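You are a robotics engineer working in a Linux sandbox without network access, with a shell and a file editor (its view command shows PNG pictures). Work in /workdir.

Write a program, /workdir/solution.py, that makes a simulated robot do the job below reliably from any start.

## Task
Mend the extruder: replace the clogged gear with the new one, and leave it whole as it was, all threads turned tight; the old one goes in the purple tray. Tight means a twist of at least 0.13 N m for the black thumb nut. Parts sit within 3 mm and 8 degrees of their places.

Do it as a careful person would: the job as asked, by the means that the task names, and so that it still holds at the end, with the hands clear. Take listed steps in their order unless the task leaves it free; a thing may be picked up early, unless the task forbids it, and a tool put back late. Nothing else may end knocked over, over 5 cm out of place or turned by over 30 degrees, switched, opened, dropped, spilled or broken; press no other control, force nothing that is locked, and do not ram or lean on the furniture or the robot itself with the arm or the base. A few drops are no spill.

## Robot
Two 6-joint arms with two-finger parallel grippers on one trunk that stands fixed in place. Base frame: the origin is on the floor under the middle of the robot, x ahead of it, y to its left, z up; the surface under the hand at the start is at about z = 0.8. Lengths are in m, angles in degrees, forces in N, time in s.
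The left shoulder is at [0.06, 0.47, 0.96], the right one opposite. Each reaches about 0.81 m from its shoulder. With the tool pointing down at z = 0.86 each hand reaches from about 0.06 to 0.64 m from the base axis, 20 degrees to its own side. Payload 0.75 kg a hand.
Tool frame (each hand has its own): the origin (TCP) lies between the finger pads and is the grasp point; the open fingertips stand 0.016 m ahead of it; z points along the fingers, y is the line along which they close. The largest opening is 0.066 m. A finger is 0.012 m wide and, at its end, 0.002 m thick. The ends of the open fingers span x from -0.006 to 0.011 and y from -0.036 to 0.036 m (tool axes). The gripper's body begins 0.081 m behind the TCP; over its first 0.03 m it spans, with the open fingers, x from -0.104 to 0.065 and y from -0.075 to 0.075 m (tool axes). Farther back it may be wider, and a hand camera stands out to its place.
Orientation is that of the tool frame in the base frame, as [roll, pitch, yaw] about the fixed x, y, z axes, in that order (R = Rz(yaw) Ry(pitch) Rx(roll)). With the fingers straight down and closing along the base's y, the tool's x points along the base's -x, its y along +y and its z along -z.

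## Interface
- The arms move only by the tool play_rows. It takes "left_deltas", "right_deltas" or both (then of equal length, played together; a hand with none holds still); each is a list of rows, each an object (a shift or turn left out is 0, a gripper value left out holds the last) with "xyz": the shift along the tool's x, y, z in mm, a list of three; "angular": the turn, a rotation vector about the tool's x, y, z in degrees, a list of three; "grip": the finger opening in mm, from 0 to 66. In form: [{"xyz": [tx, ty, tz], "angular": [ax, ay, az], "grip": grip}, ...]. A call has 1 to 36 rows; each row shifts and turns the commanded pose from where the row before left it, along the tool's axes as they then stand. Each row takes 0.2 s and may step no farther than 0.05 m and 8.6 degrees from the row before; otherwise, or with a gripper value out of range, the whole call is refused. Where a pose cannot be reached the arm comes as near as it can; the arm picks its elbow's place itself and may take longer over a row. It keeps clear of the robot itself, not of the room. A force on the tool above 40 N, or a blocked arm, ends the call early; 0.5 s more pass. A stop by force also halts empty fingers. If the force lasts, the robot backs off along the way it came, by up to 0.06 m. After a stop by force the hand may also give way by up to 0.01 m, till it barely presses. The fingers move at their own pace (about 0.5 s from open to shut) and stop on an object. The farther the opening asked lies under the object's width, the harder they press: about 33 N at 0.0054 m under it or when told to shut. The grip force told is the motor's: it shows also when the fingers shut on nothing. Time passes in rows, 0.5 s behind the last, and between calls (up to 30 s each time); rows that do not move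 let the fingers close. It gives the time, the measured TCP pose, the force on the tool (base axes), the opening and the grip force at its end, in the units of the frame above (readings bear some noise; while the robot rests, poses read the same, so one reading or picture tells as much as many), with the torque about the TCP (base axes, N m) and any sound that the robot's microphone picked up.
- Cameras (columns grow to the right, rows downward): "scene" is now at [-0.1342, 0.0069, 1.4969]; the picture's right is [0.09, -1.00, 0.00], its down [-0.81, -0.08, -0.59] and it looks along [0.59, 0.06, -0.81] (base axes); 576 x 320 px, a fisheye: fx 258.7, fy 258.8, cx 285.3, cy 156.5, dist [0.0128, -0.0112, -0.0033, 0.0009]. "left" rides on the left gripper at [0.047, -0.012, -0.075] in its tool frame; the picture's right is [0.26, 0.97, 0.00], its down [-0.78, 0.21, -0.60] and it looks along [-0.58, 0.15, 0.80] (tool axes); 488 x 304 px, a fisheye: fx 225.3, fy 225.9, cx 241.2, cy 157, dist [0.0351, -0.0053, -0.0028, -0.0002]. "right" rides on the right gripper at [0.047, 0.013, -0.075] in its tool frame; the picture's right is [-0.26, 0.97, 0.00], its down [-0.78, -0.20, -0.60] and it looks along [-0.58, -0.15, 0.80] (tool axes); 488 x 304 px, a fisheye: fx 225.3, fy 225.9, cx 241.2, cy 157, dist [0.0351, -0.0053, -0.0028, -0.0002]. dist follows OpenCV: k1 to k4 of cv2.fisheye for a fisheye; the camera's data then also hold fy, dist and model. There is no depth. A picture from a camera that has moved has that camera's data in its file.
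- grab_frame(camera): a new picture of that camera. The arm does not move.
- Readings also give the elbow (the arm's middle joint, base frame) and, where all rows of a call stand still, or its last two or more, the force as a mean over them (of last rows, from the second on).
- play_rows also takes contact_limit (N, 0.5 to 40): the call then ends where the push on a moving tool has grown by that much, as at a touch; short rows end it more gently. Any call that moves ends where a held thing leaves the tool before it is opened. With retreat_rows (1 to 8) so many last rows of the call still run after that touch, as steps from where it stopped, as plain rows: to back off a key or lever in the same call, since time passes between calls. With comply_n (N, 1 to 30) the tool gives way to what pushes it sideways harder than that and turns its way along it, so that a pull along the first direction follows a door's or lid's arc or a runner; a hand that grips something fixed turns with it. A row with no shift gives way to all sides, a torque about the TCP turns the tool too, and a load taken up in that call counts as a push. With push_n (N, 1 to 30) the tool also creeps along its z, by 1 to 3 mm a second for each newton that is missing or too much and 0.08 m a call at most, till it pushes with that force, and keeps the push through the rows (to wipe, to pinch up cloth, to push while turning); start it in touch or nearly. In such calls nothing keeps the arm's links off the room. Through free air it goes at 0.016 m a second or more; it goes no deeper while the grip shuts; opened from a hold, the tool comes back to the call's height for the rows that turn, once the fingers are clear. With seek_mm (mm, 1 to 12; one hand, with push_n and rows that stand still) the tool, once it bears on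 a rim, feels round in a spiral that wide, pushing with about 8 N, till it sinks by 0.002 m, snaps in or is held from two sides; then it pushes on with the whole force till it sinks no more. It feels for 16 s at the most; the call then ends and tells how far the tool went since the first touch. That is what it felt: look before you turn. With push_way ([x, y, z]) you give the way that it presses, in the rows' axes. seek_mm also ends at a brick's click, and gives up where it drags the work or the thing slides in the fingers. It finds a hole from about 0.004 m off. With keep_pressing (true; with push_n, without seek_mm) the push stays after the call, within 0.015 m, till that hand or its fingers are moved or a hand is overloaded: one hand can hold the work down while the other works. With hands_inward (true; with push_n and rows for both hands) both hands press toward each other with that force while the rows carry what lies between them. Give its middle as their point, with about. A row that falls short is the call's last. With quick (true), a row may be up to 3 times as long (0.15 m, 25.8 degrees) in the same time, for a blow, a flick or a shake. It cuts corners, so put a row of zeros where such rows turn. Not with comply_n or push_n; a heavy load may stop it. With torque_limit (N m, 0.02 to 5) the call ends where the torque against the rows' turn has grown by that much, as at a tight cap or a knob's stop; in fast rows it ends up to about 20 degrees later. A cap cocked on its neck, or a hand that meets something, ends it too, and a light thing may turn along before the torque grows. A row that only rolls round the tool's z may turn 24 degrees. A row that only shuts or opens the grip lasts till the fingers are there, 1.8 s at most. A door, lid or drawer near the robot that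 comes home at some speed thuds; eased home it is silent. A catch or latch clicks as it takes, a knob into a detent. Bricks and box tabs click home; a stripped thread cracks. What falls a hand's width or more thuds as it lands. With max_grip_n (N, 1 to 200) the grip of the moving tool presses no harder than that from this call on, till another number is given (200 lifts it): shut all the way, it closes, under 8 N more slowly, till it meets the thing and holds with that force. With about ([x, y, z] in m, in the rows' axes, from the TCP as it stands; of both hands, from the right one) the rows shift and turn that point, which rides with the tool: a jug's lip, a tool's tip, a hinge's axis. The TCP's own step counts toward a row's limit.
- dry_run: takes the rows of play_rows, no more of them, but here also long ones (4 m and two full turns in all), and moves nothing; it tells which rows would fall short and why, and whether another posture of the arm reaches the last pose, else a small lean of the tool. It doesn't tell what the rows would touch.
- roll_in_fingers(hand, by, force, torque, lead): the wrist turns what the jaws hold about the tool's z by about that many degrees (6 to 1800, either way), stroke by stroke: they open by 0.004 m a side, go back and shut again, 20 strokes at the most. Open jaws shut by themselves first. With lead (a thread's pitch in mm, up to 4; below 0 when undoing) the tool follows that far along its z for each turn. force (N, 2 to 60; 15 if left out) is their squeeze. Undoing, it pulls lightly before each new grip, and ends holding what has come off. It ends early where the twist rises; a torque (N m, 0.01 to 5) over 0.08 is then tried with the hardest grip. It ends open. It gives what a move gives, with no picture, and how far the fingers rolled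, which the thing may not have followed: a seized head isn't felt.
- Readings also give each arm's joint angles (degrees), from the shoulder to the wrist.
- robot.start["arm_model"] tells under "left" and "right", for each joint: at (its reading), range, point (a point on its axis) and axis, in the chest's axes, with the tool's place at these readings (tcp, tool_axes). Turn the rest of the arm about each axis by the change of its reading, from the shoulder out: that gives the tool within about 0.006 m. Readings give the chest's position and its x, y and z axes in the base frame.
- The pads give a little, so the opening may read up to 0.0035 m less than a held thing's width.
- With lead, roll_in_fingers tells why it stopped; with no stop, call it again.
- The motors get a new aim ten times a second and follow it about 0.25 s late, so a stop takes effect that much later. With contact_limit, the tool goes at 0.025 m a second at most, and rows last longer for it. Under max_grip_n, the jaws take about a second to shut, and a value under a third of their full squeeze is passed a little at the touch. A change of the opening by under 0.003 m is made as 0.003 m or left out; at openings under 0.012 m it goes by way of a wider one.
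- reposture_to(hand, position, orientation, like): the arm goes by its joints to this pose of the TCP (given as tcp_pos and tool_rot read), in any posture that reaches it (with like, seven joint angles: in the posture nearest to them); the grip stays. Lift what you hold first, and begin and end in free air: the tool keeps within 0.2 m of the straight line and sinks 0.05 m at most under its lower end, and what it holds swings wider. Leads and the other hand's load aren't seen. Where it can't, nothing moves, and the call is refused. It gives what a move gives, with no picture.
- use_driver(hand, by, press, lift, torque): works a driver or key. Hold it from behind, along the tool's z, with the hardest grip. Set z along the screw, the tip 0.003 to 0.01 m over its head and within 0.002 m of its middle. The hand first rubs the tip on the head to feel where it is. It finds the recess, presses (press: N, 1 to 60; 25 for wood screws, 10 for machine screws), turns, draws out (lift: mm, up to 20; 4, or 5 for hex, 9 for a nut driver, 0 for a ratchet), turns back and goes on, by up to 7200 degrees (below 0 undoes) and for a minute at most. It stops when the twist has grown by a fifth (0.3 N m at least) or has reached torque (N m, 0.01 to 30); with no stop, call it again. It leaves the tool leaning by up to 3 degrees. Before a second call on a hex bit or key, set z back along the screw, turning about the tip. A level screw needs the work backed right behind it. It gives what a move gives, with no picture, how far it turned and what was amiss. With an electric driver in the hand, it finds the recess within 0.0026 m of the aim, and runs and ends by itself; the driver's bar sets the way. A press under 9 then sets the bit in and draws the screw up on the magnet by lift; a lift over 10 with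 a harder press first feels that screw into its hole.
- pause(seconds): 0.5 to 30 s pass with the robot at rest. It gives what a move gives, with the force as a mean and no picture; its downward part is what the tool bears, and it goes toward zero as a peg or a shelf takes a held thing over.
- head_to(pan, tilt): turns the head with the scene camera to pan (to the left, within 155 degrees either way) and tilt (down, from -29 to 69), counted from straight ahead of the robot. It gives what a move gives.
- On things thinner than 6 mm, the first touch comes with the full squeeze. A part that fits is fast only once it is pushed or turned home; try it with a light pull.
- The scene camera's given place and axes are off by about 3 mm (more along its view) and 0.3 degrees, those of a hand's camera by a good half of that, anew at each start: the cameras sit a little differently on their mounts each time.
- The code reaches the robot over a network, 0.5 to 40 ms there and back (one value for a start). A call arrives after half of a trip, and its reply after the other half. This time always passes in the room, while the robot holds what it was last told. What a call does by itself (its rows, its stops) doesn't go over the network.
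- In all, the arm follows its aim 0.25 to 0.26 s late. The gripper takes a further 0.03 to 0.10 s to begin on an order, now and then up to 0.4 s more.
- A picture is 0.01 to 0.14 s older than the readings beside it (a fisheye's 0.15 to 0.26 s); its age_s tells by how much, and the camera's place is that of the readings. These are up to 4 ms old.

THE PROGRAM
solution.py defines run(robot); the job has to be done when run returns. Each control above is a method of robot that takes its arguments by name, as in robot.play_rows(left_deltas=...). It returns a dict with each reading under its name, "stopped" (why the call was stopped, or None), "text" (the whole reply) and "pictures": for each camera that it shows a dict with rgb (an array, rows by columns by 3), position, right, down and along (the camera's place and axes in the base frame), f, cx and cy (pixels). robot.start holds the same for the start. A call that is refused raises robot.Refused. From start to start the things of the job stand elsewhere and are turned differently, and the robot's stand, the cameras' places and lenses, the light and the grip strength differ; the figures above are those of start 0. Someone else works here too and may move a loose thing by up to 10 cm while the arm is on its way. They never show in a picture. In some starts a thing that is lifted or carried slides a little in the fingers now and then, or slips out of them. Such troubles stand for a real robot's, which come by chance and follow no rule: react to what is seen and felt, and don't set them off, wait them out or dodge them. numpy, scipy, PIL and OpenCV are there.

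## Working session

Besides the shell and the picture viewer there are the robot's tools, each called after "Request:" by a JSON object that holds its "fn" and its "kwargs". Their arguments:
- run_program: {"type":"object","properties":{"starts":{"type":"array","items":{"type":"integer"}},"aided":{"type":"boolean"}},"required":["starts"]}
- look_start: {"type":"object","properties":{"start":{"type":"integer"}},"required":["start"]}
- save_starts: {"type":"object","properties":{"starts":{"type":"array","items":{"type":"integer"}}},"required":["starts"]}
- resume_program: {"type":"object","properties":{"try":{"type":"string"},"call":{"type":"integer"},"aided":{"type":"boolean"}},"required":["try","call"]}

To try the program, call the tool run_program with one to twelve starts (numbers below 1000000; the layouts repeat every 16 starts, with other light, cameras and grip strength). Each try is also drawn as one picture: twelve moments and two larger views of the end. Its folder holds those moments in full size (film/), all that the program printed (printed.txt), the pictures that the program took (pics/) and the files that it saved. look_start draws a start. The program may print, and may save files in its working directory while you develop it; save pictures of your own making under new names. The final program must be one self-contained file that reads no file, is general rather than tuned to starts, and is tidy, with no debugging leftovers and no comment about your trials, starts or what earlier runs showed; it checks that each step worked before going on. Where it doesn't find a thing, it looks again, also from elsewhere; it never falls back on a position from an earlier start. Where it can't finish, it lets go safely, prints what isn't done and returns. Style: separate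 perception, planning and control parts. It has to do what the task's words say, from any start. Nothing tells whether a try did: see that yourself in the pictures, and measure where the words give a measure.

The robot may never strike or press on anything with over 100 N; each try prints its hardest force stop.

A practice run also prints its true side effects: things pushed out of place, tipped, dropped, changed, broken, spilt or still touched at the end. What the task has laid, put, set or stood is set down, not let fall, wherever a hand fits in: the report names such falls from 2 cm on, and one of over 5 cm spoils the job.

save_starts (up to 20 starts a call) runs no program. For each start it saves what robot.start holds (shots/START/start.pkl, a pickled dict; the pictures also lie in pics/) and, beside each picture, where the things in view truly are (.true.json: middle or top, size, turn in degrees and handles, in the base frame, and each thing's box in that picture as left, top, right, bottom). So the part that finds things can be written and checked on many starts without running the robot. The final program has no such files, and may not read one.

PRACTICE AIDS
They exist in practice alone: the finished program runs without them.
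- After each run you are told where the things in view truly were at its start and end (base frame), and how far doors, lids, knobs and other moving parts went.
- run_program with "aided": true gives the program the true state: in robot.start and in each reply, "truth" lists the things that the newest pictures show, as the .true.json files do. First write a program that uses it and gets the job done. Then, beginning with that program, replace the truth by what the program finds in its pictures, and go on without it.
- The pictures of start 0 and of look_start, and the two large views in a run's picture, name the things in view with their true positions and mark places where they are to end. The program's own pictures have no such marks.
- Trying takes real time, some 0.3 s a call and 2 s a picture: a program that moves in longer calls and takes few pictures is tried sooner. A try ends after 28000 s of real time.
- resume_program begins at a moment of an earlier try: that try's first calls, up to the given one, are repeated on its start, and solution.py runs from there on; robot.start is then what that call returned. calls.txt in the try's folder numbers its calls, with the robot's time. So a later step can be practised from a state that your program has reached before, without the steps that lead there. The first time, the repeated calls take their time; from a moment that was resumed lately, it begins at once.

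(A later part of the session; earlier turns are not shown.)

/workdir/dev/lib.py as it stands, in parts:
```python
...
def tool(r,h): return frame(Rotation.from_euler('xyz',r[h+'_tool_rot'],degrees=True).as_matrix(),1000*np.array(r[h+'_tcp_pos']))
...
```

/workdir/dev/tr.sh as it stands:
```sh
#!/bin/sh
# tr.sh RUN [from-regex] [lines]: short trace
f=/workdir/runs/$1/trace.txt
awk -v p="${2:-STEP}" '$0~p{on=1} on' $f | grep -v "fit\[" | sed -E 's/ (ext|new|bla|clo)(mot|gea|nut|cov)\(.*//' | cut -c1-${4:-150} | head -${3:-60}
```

```bash
cd /workdir
dev/tr.sh 033_start42 "STEP 4" 24 200; sed -n '/STEP 9/,$p' runs/033_start38/trace.txt | sed -E 's/ (new|clo)gea\([^)]*\) y-?[0-9]+ t[0-9]+//g; s/ extcov\([^)]*\) y-?[0-9]+ t[0-9]+//; s/in tool.*//' | cut -c1-200 | head -42
```

```text
[218 290]  === STEP 4 remove cover
[218 290]  > take_off cover
[218 290]   > close_in cover <2.5 0.0 18.5 y-90.0 t0.0,0.0> (55) 56
[222 294]    #34 close_in <425.0 252.1 943.3 y-29.3 t1.2,0.8> j6 1 op 56.5 F [-3.1  1.5 -1.5]
[224 297]     land <424.1 251.1 887.1 y151.0 t-0.5,-0.2>  miss [-0.5 -1.5  0.1] trim [-0.9  1.5 -0.6]
[225 297]    #35 close_in <423.6 249.6 887.2 y-28.9 t0.5,0.4> j6 2 op 56.5 F [ 0.2 -0.7  1.6]
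[225 297]   > draw_off cover
[226 299]     shut_on 41.20  41.3
[228 301]    #36 draw_off <424.1 249.6 909.7 y-28.8 t0.4,0.4> j6 2 op 41.3 F [-0.1 -0.4 -1.9]
[228 301]   < draw_off = True 
[228 301]  > put_aside [421.7 251.8]
[228 301]   > set_down <522.2 440.1 819.7 y178.7 t0.5,-0.3> 4
[229 306]    !! stopped in row 15 (left hand): the force on the tool passed its limit at 52 N (the readings are from after the stop); the commanded pose is now the measured one [] clock: 305.5|left_tc
[229 306]  !!! RECOVER the left arm was stopped: stopped in row 15 (left hand): the force on the tool passed its limit at 52 N (the readings are from after the stop); the commanded pose is now the mea
[229 306]  > put_aside [421.7 251.8]
[229 306]   > set_down <522.2 440.1 819.7 y179.5 t0.5,-0.3> 4
[230 307]    !! stopped in row 2 (left hand): the force on the tool passed its limit at 43 N (the readings are from after the stop); the commanded pose is now the measured one [] clock: 307.2|left_tcp
[230 307]  !!! RECOVER the left arm was stopped: stopped in row 2 (left hand): the force on the tool passed its limit at 43 N (the readings are from after the stop); the commanded pose is now the meas
[230 307]  > put_aside [421.7 251.8]
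[230 307]   > set_down <522.2 440.1 819.7 y179.8 t0.5,-0.3> 4
[231 309]    !! stopped in row 1 (left hand): the force on the tool passed its limit at 42 N (the readings are from after the stop); the commanded pose is now the measured one [] clock: 308.7|left_tcp
[231 309]  !!! RECOVER the left arm was stopped: stopped in row 1 (left hand): the force on the tool passed its limit at 42 N (the readings are from after the stop); the commanded pose is now the meas
[231 309]  > put_aside [421.7 251.8]
[231 309]   > set_down <522.2 440.1 819.7 y179.8 t0.5,-0.3> 4
[432 562]  === STEP 9 screw_on second nut
[432 562]  > pick_up second nut 150.00
[432 562]   > close_in second nut <0.7 0.0 20.3 y-38.6 t0.0,0.0> (100 35) 43
[436 568]    #78 close_in <260.5 164.0 922.9 y93.0 t-0.3,-0.3> j6 150 op 43.5 F [0.8 0.6 1. ] extmot(354,297,39) y144 t0 blanut(264,162,6) y48 t0
[436 568]       fit[3] 0.64 n49 <260.7 163.6 800.3 y-48.2 t0.0,0.0> moved [-0.1  0.4  0.3] 
[438 570]    #79 close_in <262.9 165.1 859.2 y93.1 t-0.1,-0.6> j6 150 op 43.5 F [-0.2 -0.3  1.5] extmot(354,297,39) y144 t0 blanut(264,162,6) y48 t0
[438 570]       fit[3] 0.83 n67 <260.9 163.1 800.7 y-48.2 t-0.0,0.0> moved [ 0.2 -0.5  0.7] 
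[440 573]     land <260.8 163.8 821.0 y-86.8 t0.0,-0.0>  miss [ 0.9  1.9 -1.4] trim [-0.7 -0.4 -3. ]
[441 573]    #80 close_in <261.7 165.7 819.6 y93.3 t-0.0,-0.0> j6 150 op 43.5 F [ 0.5 -0.4  2.1] extmot(354,297,39) y144 t0 blanut(264,162,6) y48 t0 blanut(327,287,80) y19 t0
[441 573]       fit[3] 0.94 n91 <260.8 163.2 800.6 y-48.2 t-0.0,-0.0> moved [-0.1  0.1  0.6] 
[443 576]     land <260.8 163.8 820.9 y-86.8 t0.0,0.0>  miss [-0.   0.4 -0.4] trim [-0.6 -0.6 -2.8]
[444 576]    #81 close_in <260.8 164.2 820.5 y93.3 t-0.1,-0.4> j6 150 op 43.5 F [0.5 0.  0.8] extmot(354,297,39) y144 t0 blanut(264,162,6) y48 t0
[444 576]       fit[3] 0.93 n90 <260.7 163.1 800.6 y-48.2 t-0.0,0.0> moved [-0.2 -0.1  0.6] 
[445 577]    shut_on 18.50  18.4
[446 578]  > start_nut second nut
[446 578]   > offer second nut -27.47
[448 581]    #82 place <366.2 300.0 919.9 y118.1 t0.3,-0.3> j6 147 op 18.4 F [-0.5  0.1 -1.9] extmot(354,297,39) y144 t0 blanut(372,295,107) y73 t0 blanut(327,287,80) y19 t0
[448 581]       fit[3] 1.00 n49 <366.7 299.1 900.7 y-23.4 t0.2,0.1> moved [0.  0.1 0.7] 
[448 581]       fit[20] 0.95 n138 <344.8 293.5 801.7 y145.6 t-0.2,0.2> moved [ 1.3 -0.3  1.7] 
[450 584]     land <365.4 298.7 902.5 y-61.9 t0.1,0.2>  miss [-0.8 -1.8  0.5] trim [-0.2  0.5 -3.1]
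[451 584]    #83 place <364.6 296.9 903.0 y118.3 t0.1,-0.2> j6 148 op 18.4 F [ 0.8 -0.6  0.7] extmot(354,297,39) y144 t0 blanut(371,292,90) y73 t0
[451 584]       fit[3] 0.98 n52 <365.2 295.9 883.7 y-23.2 t0.0,0.1> moved [-0.   0.1  0.6] 
[451 584]       fit[20] 0.96 n121 <344.4 293.4 801.1 y145.4 t-0.2,0.1> moved [-0.4 -0.1  1.1] 
[453 588]     land <365.1 298.5 902.0 y-62.1 t0.1,0.2>  miss [0.2 0.2 1. ] trim [-0.3  0.3 -3.7]
[454 588]    #84 place <365.4 298.7 902.9 y117.8 t-0.2,-0.1> j6 147 op 18.4 F [ 0.1 -1.2  1.4] extmot(354,297,39) y144 t0 blanut(371,294,90) y72 t0 blanut(327,287,80) y19 t0
[454 588]       fit[3] 0.98 n51 <366.0 297.7 883.7 y-23.7 t-0.3,0.2> moved [-0.   0.1  0.6] 
[454 588]       fit[20] 0.97 n128 <344.6 293.1 801.4 y145.4 t-0.2,0.2> moved [ 0.2 -0.3  1.4] 
[454 588]   < offer = ( ) 
[456 591]    land <365.2 298.3 896.2 y-62.1 t0.1,0.1>  miss [0.2 0.1 0.4] trim [-0.4  0.3 -3.7]
[459 593]   #85 place <363.6 299.9 896.8 y73.4 t0.1,-0.4> j6 103 op 18.4 F [ 0.5 -0.8  0.4] extmot(357,308,39) y108 t1 blanut(369,295,84) y28 t1 blanut(330,315,80) y-16 t1
[459 593]      fit[3] 0.85 n52 <363.3 298.9 877.6 y-68.1 t0.3,-0.1> moved [0.1 0.1 0.6] 
[459 593]      fit[20] 0.12 n184 <347.2 308.8 800.0 y144.7 t-0.1,-0.1> moved [ 2.7 15.7  0. ] 
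[459 593]  !!! RECOVER the extruder is not where it was
[460 595]  > find extruder
[463 599]   #86 find <304.4 317.1 990.9 y-32.3 t0.4,-0.2> j6 -0 op 18.4 F [ 0.6  0.2 -5.1] extmot(324,322,133) y3 t1 blanut(310,314,178) y-78 t1 blanut(339,347,174) y-122 t1
[463 599]      fit[3] 0.89 n50 <303.3 317.8 971.7 y-173.8 t0.6,-0.5> moved [ 0.1 -0.   0.7] 
[463 599]      fit[20] 0.27 n19 <367.6 295.7 799.8 y139.5 t0.0,-0.0> moved [23.   2.6 -0.2] 
[463 599]      fit[20] 0.27 n143 <349.3 351.8 800.5 y-84.7 t-0.0,0.0> moved [0.8 0.8 0.5] 
[463 599]      fit[20] 0.25 n147 <342.3 351.9 799.9 y-85.7 t0.0,-0.0> moved [-8.6 12.9 -0.1] 
[463 599]      fit[20] 0.31 n115 <348.3 319.1 800.3 y-176.2 t0.0,0.0> moved [-0.2 -1.9  0.3] 
[463 599]    search  extruder [344.6 293.1] 135 = False 
[466 610]   #87 find <335.3 249.9 990.9 y78.4 t0.4,-0.7> j6 117 op 18.4 F [ 0.3  0.3 -5.8] extmot(327,257,133) y113 t1 blanut(340,245,178) y33 t1 blanut(299,261,174) y-11 t1
```

View /workdir/runs/033_start42/film.png

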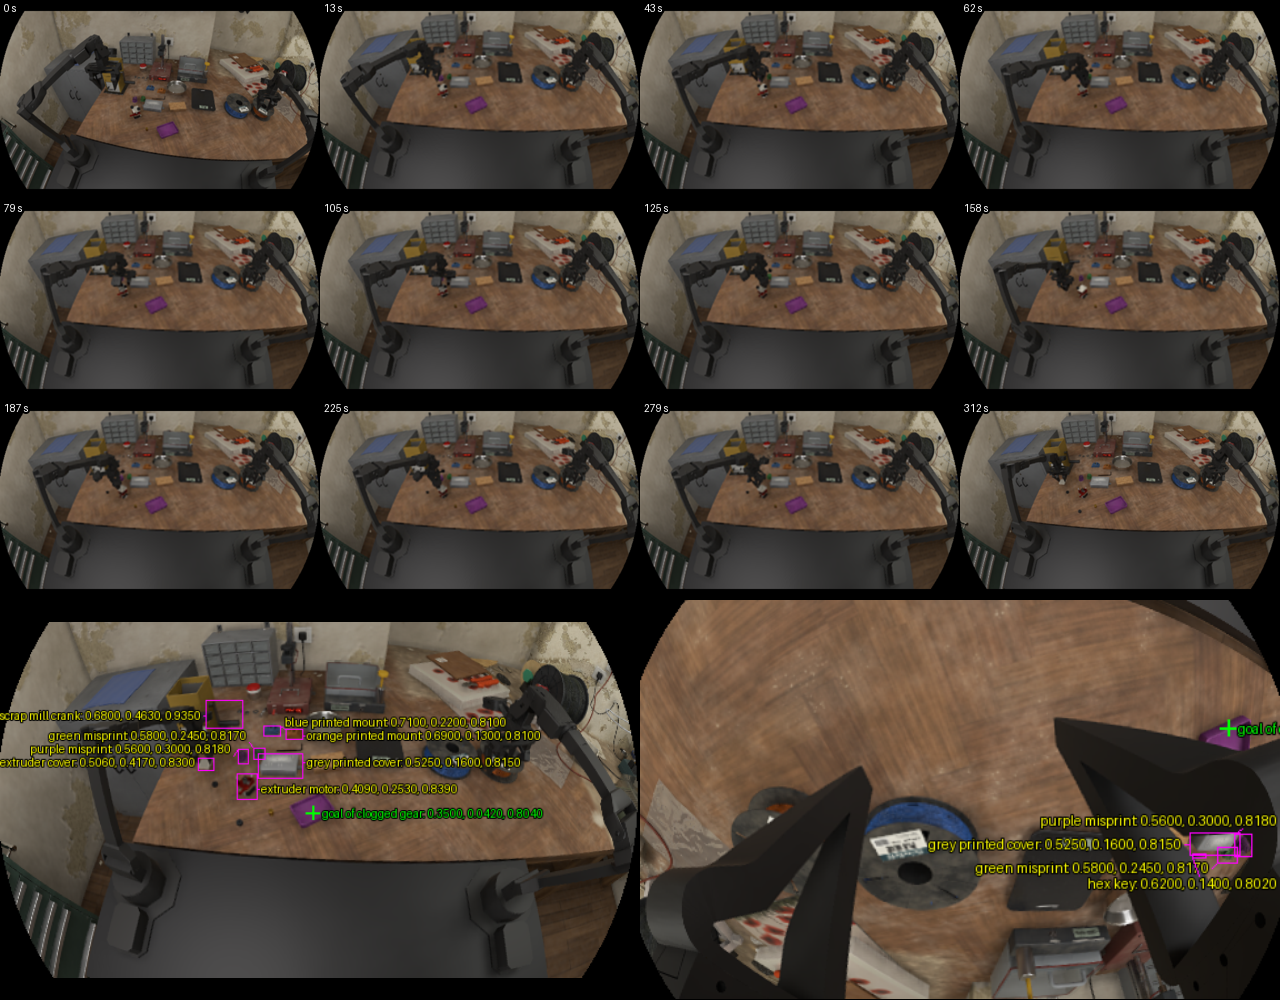

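```bash
cd /workdir; cat > dev/around.sh <<'E'
#!/bin/sh
# around.sh RUN before after [nth]: trace round the nth recovery
f=/workdir/runs/$1/trace.txt
n=$(grep -n RECOVER $f | sed -n "${4:-1}p" | cut -d: -f1)
sed -n "$((n-$2)),$((n+$3))p" $f | sed -E 's/ extcov\([^)]*\) y-?[0-9]+ t0//; s/in tool.*//; s/; the commanded.*//; s/ +/ /g' | cut -c1-${5:-230}
E
chmod +x dev/around.sh; dev/around.sh 033_start32 5 6; echo; dev/around.sh 033_start36 8 8 2; echo; dev/around.sh 033_start45 12 6
```

```text
[260 349] < draw_off = True 
[260 349] > put_in_tray
[264 354] #44 put_in_tray <442.7 -25.2 866.9 y-52.1 t-9.5,12.0> j6 0 op 13.3 F [ 1.3 -0.5 -0.8] extmot(411,136,39) y-141 t0 newgea(485,76,10) y22 t0 clogea(439,-22,48) y-98 t15
[264 354] fit[2] 0.87 n47 <446.5 -29.7 838.7 y-98.5 t-9.3,12.1> moved [ 0.2 -0. 0.4] 
[264 354] fit[1] 0.32 n160 <466.5 -57.2 798.2 y92.7 t0.0,-0.1> moved [ 14.1 -10. -1.8] 
[264 354] !!! RECOVER the tray is not where it was
[264 354] > find tray
[266 358] #45 find <407.4 12.6 987.2 y-53.0 t-5.7,7.8> j6 -0 op 13.3 F [-0.4 -0.5 -0.5] extmot(411,136,39) y-141 t0 newgea(485,76,10) y22 t0 blanut(502,215,6) y21 t0 blanut(413,243,6) y-18 t0 clogea(402,16,167) y-98 t10
[266 358] fit[2] 0.87 n46 <409.2 10.3 958.6 y-98.7 t-5.5,7.9> moved [ 0.2 -0. 0.4] 
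[266 358] fit[1] 0.78 n82 <469.3 -54.9 798.6 y87.4 t0.0,-0.0> moved [16.9 -7.6 -1.4] 
[266 358] > put_in_tray
[268 363] #46 put_in_tray <462.7 -31.9 867.0 y-51.3 t-13.1,16.1> j6 0 op 13.3 F [-0.7 1. -2.2] extmot(411,136,39) y-141 t0 newgea(485,76,10) y22 t0 clogea(460,-29,48) y-98 t21

[494 608] #92 place <394.3 75.5 899.8 y99.0 t-0.8,0.3> j6 149 op 18.3 F [ 2.8 -1.1 3.5] extmot(382,86,39) y131 t0 blanut(397,79,84) y26 t0 blanut(354,82,80) y128 t0 clogea(347,-100,14) y-109 t0
[494 608] fit[3] 0.98 n51 <394.6 75.3 878.4 y-106.9 t-0.4,-0.0> moved [0. 0.1 0.1] 
[494 608] fit[20] 0.89 n136 <373.2 76.9 801.3 y131.3 t0.3,-0.2> moved [-2.3 2.2 1.3] 
[494 608] < offer = ( ) 
[496 611] land <395.4 75.3 898.0 y-86.3 t0.1,-0.2> miss [ 2. -0.3 2.6] trim [-1.6 1. -1.1]
[499 613] #93 place <397.2 77.0 899.7 y49.4 t-0.3,-0.5> j6 99 op 18.3 F [-3.2 2.8 0.7] extmot(383,93,39) y128 t0 blanut(400,80,85) y-24 t1 blanut(354,91,80) y124 t0
[499 613] fit[3] 0.94 n52 <397.4 77.1 878.3 y-156.5 t-0.3,-1.0> moved [ 0.2 0. -0. ] 
[499 613] fit[20] 0.81 n220 <373.1 84.9 799.8 y127.9 t0.2,0.1> moved [-0.2 8. -0.2] 
[499 613] !!! RECOVER the second nut missed its stud
[500 615] > start_nut second nut
[500 615] > offer second nut -28.78
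[503 618] #94 place <397.0 82.7 917.2 y99.6 t-0.4,0.2> j6 149 op 18.3 F [ 4.7 -4.7 0.1] extmot(383,93,39) y128 t0 blanut(400,86,102) y26 t0 blanut(354,91,80) y124 t0 clogea(347,-100,14) y-109 t0
[503 618] fit[3] 1.00 n50 <397.2 82.6 895.8 y-106.2 t-0.1,-0.1> moved [0.1 0.1 0.1] 
[503 618] fit[20] 0.91 n143 <373.8 84.9 801.2 y127.6 t0.3,-0.3> moved [0.8 0. 1.2] 
[505 620] land <395.9 81.7 903.9 y-81.2 t0.1,-0.0> miss [-0.1 -0.1 1.8] trim [-1.5 1.1 -2.1]
[506 620] #95 place <395.7 81.5 905.7 y99.1 t-0.4,0.2> j6 148 op 18.3 F [0.3 0. 1.7] extmot(383,93,39) y128 t0 blanut(398,85,90) y26 t0 blanut(354,91,80) y124 t0 clogea(347,-100,14) y-109 t0
[506 620] fit[3] 1.00 n50 <396.0 81.4 884.3 y-106.8 t-0.1,-0.1> moved [0.1 0.1 0.1] 

[278 368] fit[20] 0.85 n249 <412.7 151.2 801.1 y111.2 t-0.3,-0.2> moved [-3. 19.4 1.1] 
[278 368] stroke second nut 300.00 7 = 298.85 level 77.50
[278 368] > close_in second nut <0.7 0.0 20.3 y-123.3 t0.0,0.0> () 35
[280 372] land <431.5 142.2 898.9 y-12.1 t0.3,0.2> miss [-0.4 -0.1 0. ] trim [-0.1 -0. -1.8]
[281 372] #45 close_in <431.2 142.1 899.0 y168.1 t-0.5,-0.1> j6 -150 op 35.5 F [ 0.7 -0.1 1.8] extmot(418,158,39) y111 t0 newgea(330,88,10) y-146 t0 blanut(430,146,84) y29 t0
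[281 372] fit[20] 0.86 n244 <412.4 151.0 801.1 y111.4 t-0.3,-0.1> moved [-0.3 -0.1 1.1] 
[282 373] shut_on 18.50 18.6
[285 377] > draw_off second nut
[286 378] shut_on 18.50 18.6
[288 379] #46 draw_off <426.9 141.6 904.9 y-42.8 t0.2,-0.8> j6 -1 op 18.6 F [ 0.8 0.3 -1.2] extmot(428,133,39) y-98 t0 newgea(330,88,10) y-146 t0 blanut(426,146,91) y179 t1 blanut(358,194,6) y121 t0
[288 379] fit[3] 0.81 n55 <428.0 141.3 881.2 y111.3 t-0.1,-0.6> moved [-0.5 1.1 -3.5] 
[288 379] fit[17] 0.06 n108 <415.2 151.3 799.9 y99.5 t-0.0,-0.0> moved [ 2.8 0.3 -0.1] 
[288 379] !!! RECOVER the extruder is not where it was
[289 380] > find extruder
[291 384] #47 find <376.0 182.1 992.1 y-42.3 t-0.1,0.1> j6 -0 op 18.6 F [ 0.3 0.3 -1.4] extmot(428,133,39) y-98 t0 newgea(330,88,10) y-146 t0 blanut(375,186,178) y180 t0 blanut(358,194,6) y121 t0
[291 384] fit[3] 0.79 n48 <377.7 181.2 967.7 y111.8 t-0.4,0.3> moved [-0.2 0.8 -0.8] 
[291 384] fit[17] 0.16 n18 <437.4 145.4 800.5 y98.4 t-0.0,-0.0> moved [25. -5.6 0.5] 
[291 384] fit[2] 0.75 n38 <330.4 83.9 799.8 y0.0 t-0.0,0.0> moved [ 1.1 -3.7 -0.2] 
[291 384] fit[3] 0.59 n41 <358.9 190.4 800.1 y-149.8 t0.0,-0.0> moved [-0.6 -0.2 0.1] 
```

```bash
cd /workdir; for r in runs/033_start* runs/029*; do echo -n "${r#runs/} "; awk '/> unscrew|> screw_down/{printf "| "} / stroke /{printf "%d ",$(NF-2)} /< draw_off/{printf "%s ",substr($NF,1,1)} /STEP 4/{printf "\n      "}' $r/trace.txt; echo; done | cut -c1-150;  dev/around.sh 033_start45 42 -12 | grep -v "fit\[\|land" | cut -c1-200
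```

```text
033_start32 | 6 16 7 2 5 3 3 1 T | 0 -2 -1 -1 -2 -1 0 -2 T 
      T T | 0 -16 0 1 -22 0 0 0 -21 | 0 0 -1 -1 -1 -11 -2 -1 -13 -52 
033_start33 | 0 1 0 0 0 0 0 0 T | 2 0 1 0 0 0 5 0 T 
      T T | 0 0 0 -1 0 -15 -2 0 -18 | -7 1 1 -5 -5 -17 4 0 -26 
033_start34 | 0 0 0 0 0 -1 0 -1 T | 0 0 0 6 0 7 11 4 T 
      T T | -5 -5 -4 -2 -3 0 0 -2 -27 | 0 0 0 -1 -1 0 0 0 -15 
033_start36 | 0 9 2 3 0 0 0 2 T | 0 1 -2 1 0 0 -1 0 T 
      T T | -3 -6 -2 -16 -3 -14 -1 0 -4 -45 | 0 4 -1 1 1 2 1 0 -19 
033_start37 | 0 0 1 0 2 1 2 0 T | 0 3 0 0 3 0 0 0 T 
      T T | 0 0 -1 -1 -1 -1 0 0 -23 | -1 0 -4 -6 0 -1 0 0 -17 
033_start38 | 0 0 4 3 0 3 0 2 T | 15 3 0 3 3 0 4 0 T 
      T T | 1 -2 -45 -89 -11 -3 -3 -3 -25 
033_start40 | 0 0 0 2 0 3 4 3 T | 0 0 0 0 0 0 13 0 T 
      T T | 0 0 0 -2 0 -2 -2 -2 -29 | -39 -2 -1 -1 -3 -23 -1 -1 -34 
033_start42 | 0 1 0 0 0 0 15 7 T | 0 0 -3 0 0 0 -1 2 T 
      T 
033_start44 | 0 0 0 2 1 0 1 0 T | 0 4 8 1 0 0 0 0 T 
      T T | 0 0 0 0 0 1 -3 -1 -20 | -10 -1 0 -1 0 0 0 0 -17 
033_start45 | 0 4 2 1 0 2 1 1 F 297 T | 1 1 0 0 4 3 1 2 F 298 F 298 
      T T | -9 -1 -1 -14 -4 -6 -10 1 -9 -51 | -10 0 0 -1 0 -2 -1 0 -35 
033_start46 | 0 0 0 0 0 0 0 3 T | 0 0 0 4 0 0 6 0 T 
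      T T | 0 0 -8 -17 -9 -13 -4 0 -24 | -59 -5 0 -26 -8 -4 -2 -6 -27 
033_start47 | 0 0 1 0 5 0 0 1 T | 1 0 0 1 1 0 0 0 T 
      T T | 0 -3 0 -2 -2 0 -3 -1 -22 | 0 0 0 -2 -5 -3 0 -1 -19 
029_start11 | 0 0 0 0 0 0 0 0 T | -1 0 0 -1 0 0 -2 0 T 
      T T | -2 0 -1 -34 -27 -4 -2 -1 -24 | -4 0 -1 0 -1 -2 0 0 -25 
029_start3 | 0 0 0 0 0 0 0 0 T | 39 0 2 5 0 0 0 0 0 T 
      T T | -10 -4 -17 -3 -5 -29 -19 0 -9 -46 | -7 -2 -11 -2 0 -2 0 0 -29 
029_start7 | 0 0 2 1 2 0 1 1 T | 0 0 2 0 0 3 0 0 T 
      T T | -1 0 0 -8 -2 -3 -2 -3 -26 | -2 -29 -37 -2 -2 -1 -1 0 -14 
029_start9 | 0 0 0 6 5 0 1 3 T | 0 3 0 0 5 16 1 4 T 
      T T | -3 -2 -3 0 -3 -2 1 -1 -19 | -1 0 -2 -3 0 -3 -1 0 -32 
[237 317] #37 draw_off <440.3 140.0 906.0 y-42.9 t-0.2,-1.0> j6 -1 op 18.6 F [ 0.8 0.6 -1.4] extmot(433,129,39) y-132 t0 newgea(330,88,10) y-146 t0 blanut(438,146,91) y-2 t1 blanut(358,194,6) y121 t0
[240 321] < draw_off = False 
[242 323] #38 come_to_nut <439.9 140.4 899.7 y168.3 t-0.4,-0.8> j6 -150 op 34.6 F [ 2.5 -2.3 -0.8] extmot(433,131,39) y-130 t0 newgea(330,88,10) y-146 t0 blanut(437,147,84) y-1 t0 blanut(358,194,6) y1
[245 326] shut_on 18.50 18.6
[251 336] #39 follow_extruder <435.9 139.7 900.5 y166.7 t-0.2,-0.4> j6 -152 op 35.5 F [-0.5 0.3 -0.5] extmot(416,142,39) y168 t0 newgea(330,88,10) y-146 t0 blanut(433,145,84) y-60 t0 blanut(358,194,6)
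[251 336] stroke second nut 300.00 7 = 298.30 level 77.50
[251 336] > close_in second nut <0.7 -0.0 20.3 y178.3 t0.0,0.0> () 35
[254 339] #40 close_in <436.0 140.7 899.3 y166.4 t-0.6,-0.7> j6 -152 op 35.5 F [ 1.4 -1.3 1.4] extmot(416,142,39) y168 t0 newgea(330,88,10) y-146 t0 blanut(433,145,84) y-60 t0 blanut(358,194,6) y121 t
[257 342] #41 close_in <433.4 142.2 898.9 y166.4 t-0.6,-0.6> j6 -152 op 35.5 F [0. 0. 1.8] extmot(416,142,39) y168 t0 newgea(330,88,10) y-146 t0 blanut(433,145,84) y-60 t0 blanut(358,194,6) y121 t0
[258 343] shut_on 18.50 18.6
[261 347] > draw_off second nut
[262 348] shut_on 18.50 18.6
[264 350] #42 draw_off <431.2 143.6 905.9 y-44.0 t-0.5,-0.9> j6 -2 op 18.6 F [ 0.5 -0.3 -3.4] extmot(415,144,39) y172 t0 newgea(330,88,10) y-146 t0 blanut(430,149,91) y89 t2 blanut(358,194,6) y121 t0
[267 352] < draw_off = False 
[269 355] #43 come_to_nut <432.1 142.7 899.7 y166.3 t-0.5,-0.9> j6 -152 op 35.5 F [-0.6 1.8 -0.9] extmot(414,144,39) y173 t0 newgea(330,88,10) y-146 t0 blanut(430,149,84) y90 t0 blanut(358,194,6) y121
[272 358] shut_on 18.50 18.6
[278 368] #44 follow_extruder <431.2 142.9 900.2 y165.9 t-0.1,-0.8> j6 -152 op 35.5 F [-0.5 -0.5 -0.5] extmot(418,158,39) y111 t0 newgea(330,88,10) y-146 t0 blanut(430,146,84) y29 t0 blanut(358,194,6)
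```

```bash
cd /workdir; ls; wc -l src/*; cat dev/mk.sh; ls dev
```

```text
__pycache__
dev
pics
runs
shots
solution.py
src
src_ctx3
src_ctx4
start0
  114 src/a_geometry.py
   84 src/b_solids.py
   54 src/c_models.py
  179 src/d_fit.py
   85 src/e_find.py
  223 src/f_bench.py
  191 src/g_plan.py
  244 src/h_arm.py
  398 src/i_hand.py
  168 src/j_job.py
 1740 total
#!/bin/sh
# mk.sh ["python line"]: library + harness; mk.sh final: library alone
cd /workdir
if [ "$1" = final ]; then cat src/[a-j]_*.py > solution.py; else cat src/[a-j]_*.py dev/h.py > solution.py; echo "$1" >> solution.py; fi
python3 -m py_compile solution.py
a.png
am.py
arm.py
around.sh
ctl.py
e10.py
e11.py
e12.py
e13.py
e14.py
e15.py
e16.py
e17.py
e18.py
e2.py
e20.py
e21.py
e3.py
e4.py
e5.py
e6.py
e7.py
e8.py
e9.py
h.py
kin.py
lib.py
m_left.png
m_right.png
m_scene.png
mk.sh
plot.py
res.py
show.py
t1.py
t10.py
t11.py
t12.py
t13.py
t14.py
t15.py
t16.py
t17.py
t18.py
t19.py
t2.py
t20.py
t21.py
t22.py
t3.py
t30.py
t31.py
t32.py
t33.py
t4.py
t5.py
t6.py
t7.py
t8.py
t9.py
tab.py
tr.sh
truths.pkl
vis.py
w.py
x.py
```

```bash
cd /workdir; cat src/a_geometry.py src/b_solids.py src/c_models.py
```

```text
"""Replaces the clogged gear of the extruder and screws it together again.

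Lengths are in mm and angles in degrees. A pose is a 4 x 4 matrix.
"""
import cv2
import numpy as np
from scipy import ndimage
from scipy.optimize import least_squares
from scipy.spatial import ConvexHull
from scipy.spatial.transform import Rotation


class Trouble(Exception):
    """A step did not work out."""


class Missing(Trouble):
    """A thing is not where it was thought to be."""

    def __init__(self, thing):
        super().__init__('the %s is not where it was' % thing.name)
        self.thing = thing


# ---------------------------------------------------------------- geometry

def turn(vector):
    """Rotation matrix of a rotation vector."""
    return cv2.Rodrigues(np.radians(np.asarray(vector, float)))[0]


def turn_vector(rotation):
    return np.degrees(Rotation.from_matrix(rotation).as_rotvec())


def frame(rotation=np.eye(3), position=(0, 0, 0)):
    pose = np.eye(4)
    pose[:3, :3], pose[:3, 3] = rotation, position
    return pose


def shift(x=0., y=0., z=0.):
    return frame(position=(x, y, z))


def spin(angle):
    return frame(turn([0, 0, angle]))


def inverse(pose):
    return frame(pose[:3, :3].T, -pose[:3, :3].T @ pose[:3, 3])


def apply(pose, points):
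    return np.asarray(points, float) @ pose[:3, :3].T + pose[:3, 3]


def norm(vectors):
    return np.linalg.norm(vectors, axis=-1)


def unit(vectors):
    return vectors / np.maximum(norm(vectors), 1e-12)[..., None]


def wrap(angle, period=360):
    return (angle + period / 2) % period - period / 2


def bearing(vector):
    return np.degrees(np.arctan2(vector[1], vector[0]))


def heading(angle):
    return np.array([np.cos(np.radians(angle)), np.sin(np.radians(angle))])


def yaw_of(pose):
    return bearing(pose[:2, 0])


def angle_between(a, b):
    return np.degrees(np.arctan2(norm(np.cross(a, b)), np.dot(a, b)))


def swing(a, b):
    """The smallest rotation that takes direction a to direction b."""
    return turn(unit(np.cross(a, b)) * angle_between(a, b))


def nearest_rotation(matrix):
    u, _, vt = np.linalg.svd(np.array(matrix, float))
    return u @ vt


def about(pose, point, angle):
    """The pose, turned about its own upright axis through one of its points."""
    return pose @ shift(*point) @ spin(angle) @ inverse(shift(*point))


def hand(yaw, lean=0.):
    """A tool that points down, or leans its tip towards the yaw; its camera looks that way."""
    return spin(yaw) @ frame(turn([0, -lean, 0]) @ np.diag([-1., 1, -1]))


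def grid(xs, ys):
    return np.stack(np.meshgrid(xs, ys, indexing='ij'), -1)


def difference(a, b):
    """Shift and rotation vector from pose b to pose a."""
    return np.r_[a[:3, 3] - b[:3, 3], turn_vector(a[:3, :3] @ b[:3, :3].T)]


# ---------------------------------------------------------------- perception: shapes

class Block:
    """A convex solid of one colour."""

    def __init__(self, corners, colour, sharp=True):
        corners = np.array(corners, float)
        self.colour, self.sharp = colour, sharp
        self.corners, self.middle = corners, corners.mean(0)
        self.planes = np.unique(ConvexHull(corners).equations.round(6) + 0., axis=0)
        on = abs(corners @ self.planes[:, :3].T + self.planes[:, 3]) < 1e-3
        self.lines = [(corners[i], corners[j]) for i in range(len(corners)) for j in range(i)
                      if (on[i] & on[j]).sum() >= 2]

    def hit(self, eye, rays):
        slope = rays @ self.planes[:, :3].T
        slope[abs(slope) < 1e-9] = 1e-9
        reach = -(self.planes[:, :3] @ eye + self.planes[:, 3]) / slope
        enter = np.where(slope < 0, reach, -np.inf).max(1)
        leave = np.where(slope > 0, reach, np.inf).min(1)
        return np.where((enter < leave) & (enter > 0), enter, np.inf)

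    def edges(self, eye, step):
        points, ways = [], []
        for a, b in self.lines:
            count = int(norm(b - a) / step)
            points.append(np.linspace(a, b, count + 2)[1:-1])
            ways.append(np.tile(unit(b - a), (count, 1)))
        return np.vstack(points), np.vstack(ways)


class Rod:
    """An upright cylinder of one colour."""

    def __init__(self, x, y, diameter, low, high, colour, sharp=True):
        self.colour, self.sharp = colour, sharp
        self.middle = np.array([x, y, (low + high) / 2])
        self.radius, self.ends = diameter / 2, (low, high)
        self.corners = np.array([[*(self.middle[:2] + self.radius * heading(angle)), z]
                                 for angle in range(0, 360, 45) for z in self.ends])

    def hit(self, eye, rays):
        off = eye[:2] - self.middle[:2]
        a, b = np.maximum((rays[:, :2] ** 2).sum(1), 1e-12), rays[:, :2] @ off
        square = b * b - a * (off @ off - self.radius ** 2)
        root = np.sqrt(np.maximum(square, 0))
        climb = np.where(abs(rays[:, 2]) < 1e-9, 1e-9, rays[:, 2])
        caps = [(z - eye[2]) / climb for z in self.ends]
        enter = np.maximum((-b - root) / a, np.minimum(*caps))
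        leave = np.minimum((-b + root) / a, np.maximum(*caps))
        return np.where((square > 0) & (enter < leave) & (enter > 0), enter, np.inf)

    def edges(self, eye, step):
        angles = np.linspace(0, 360, max(10, int(2 * np.pi * self.radius / step)), endpoint=False)
        rim, along = self.middle[:2] + self.radius * heading(angles).T, heading(angles + 90).T
        near = self.ends[int(eye[2] > self.middle[2])]
        ends = self.ends if self.ends[1] - self.ends[0] > .1 else [near]
        points = [np.c_[rim, 0 * angles + z] for z in ends]
        ways = [np.c_[along, 0 * angles] for _ in ends]
        off = eye[:2] - self.middle[:2]
        if norm(off) > 1.1 * self.radius:
            heights = np.linspace(*self.ends, int((self.ends[1] - self.ends[0]) / step) + 2)[1:-1]
            for side in (-1, 1):
                angle = bearing(off) + side * np.degrees(np.arccos(self.radius / norm(off)))
                foot = self.middle[:2] + self.radius * heading(angle)
                points.append(np.c_[np.tile(foot, (len(heights), 1)), heights])
                ways.append(np.tile([0., 0, 1], (len(heights), 1)))
        return np.vstack(points), np.vstack(ways)


def box(xs, ys, zs, colour, sharp=True):
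    return Block([(x, y, z) for x in xs for y in ys for z in zs], colour, sharp)


def square(side, bevel, zs, colour, sharp=True):
    a, b = side / 2, side / 2 - bevel
    return Block([(i * x, j * y, z) for x, y in ((a, b), (b, a)) for i in (-1, 1) for j in (-1, 1) for z in zs],
                 colour, sharp)


def disc(x, y, diameter, z, colour):
    return Rod(x, y, diameter, z, z + .02, colour)


# ---------------------------------------------------------------- perception: the things of the job

WOOD, RED, WHITE, BLACK = (140, 100, 76), (140, 27, 22), (205, 188, 175), (45, 40, 39)
ALLOY, PURPLE = (145, 128, 122), (125, 40, 110)
STEEL, BRASS, SOOT, VOID, SHADE = (170, 155, 150), (190, 140, 45), (65, 55, 45), (14, 12, 11), (100, 90, 85)

TABLE = 800.                                  # height of the table top
STUDS = ((15.5, 15.5), (-15.5, -15.5))        # the extruder's frame: on the table, under its shaft
GEAR_SEAT, SHAFT_TOP, COVER_SEAT, NUT_SEAT, STUD_TOP = 44., 62.5, 65., 73., 78.
THREAD_START, PITCH = 77.5, .8
LEVER_X = 17.                                 # the lever points along -y
TRAY_FLOOR = 4.


def motor_solids(flank=False):
    """The motor with its drive, as it shows from above or, with its flank, from the side."""
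    if flank:
        solids = [square(42, 4, (0, 9), ALLOY, False), square(41, 4, (9, 31), BLACK), square(42, 4, (31, 40), ALLOY, False),
                  box((-13, 13), (-20.7, -20.5), (13, 27), WHITE), square(42, 2.2, (40, 43.8), RED)]
    else:
        solids = [square(42, 5, (0, 40), WOOD, False), square(42.2, 2.2, (42, 43), RED)]
    solids += [box((13, 20.8), (-19, 8), (43, 46), RED), box((13.8, 20.3), (-45.3, -18.5), (45, 51.4), RED),
               box((-1.5, 9), (12.5, 21), (43, 53), RED, False), box((1, 7), (21, 29), (45.5, 51.5), WOOD, False),
               Rod(13.8, 0, 10.8, 48, 52.4, STEEL), Rod(0, 0, 5, 43, SHAFT_TOP, STEEL)]
    for x, y in STUDS:
        solids += [Rod(x, y, 8.6, 43, COVER_SEAT, RED), Rod(x, y, 4.5, COVER_SEAT, STUD_TOP, STEEL)]
    return solids


def gear_solids(z, colour):
    return [Rod(0, 0, 14.9, z, z + 20, colour), disc(0, 0, 5, z + 20, VOID)]


def cover_solids(z):
    return [square(42, .3, (z, z + 8), WHITE)] + [disc(x, y, 5.5, z + 8, SHADE) for x, y in STUDS]


def nut_solids(z, x=0, y=0):
    return [Rod(x, y, 19.8, z + 3.3, z + 13, BLACK), Rod(x, y, 9, z, z + 3.3, BLACK, False),
            disc(x, y, 5.2, z + 13, VOID)]


def tray_solids():
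    return [box((-55, 55), (-40, 40), (0, 22), PURPLE)]


def finger_solids(opening, back=-50):
    """The two wedges of the gripper in the tool's frame, as far back as asked."""
    share = (17 - back) / 47
    tip = [(x, y, 17) for x in (-1.8, 8.4) for y in (.4, 1.7)]
    root = [(x, y, back) for x in (-1.8 - 15.2 * share, 8.4 + 9.2 * share) for y in (.4 + 3.9 * share, 1.7 + 22 * share)]
    return [Block([(x, side * (y + opening / 2), z) for x, y, z in tip + root], BLACK) for side in (-1, 1)]
```

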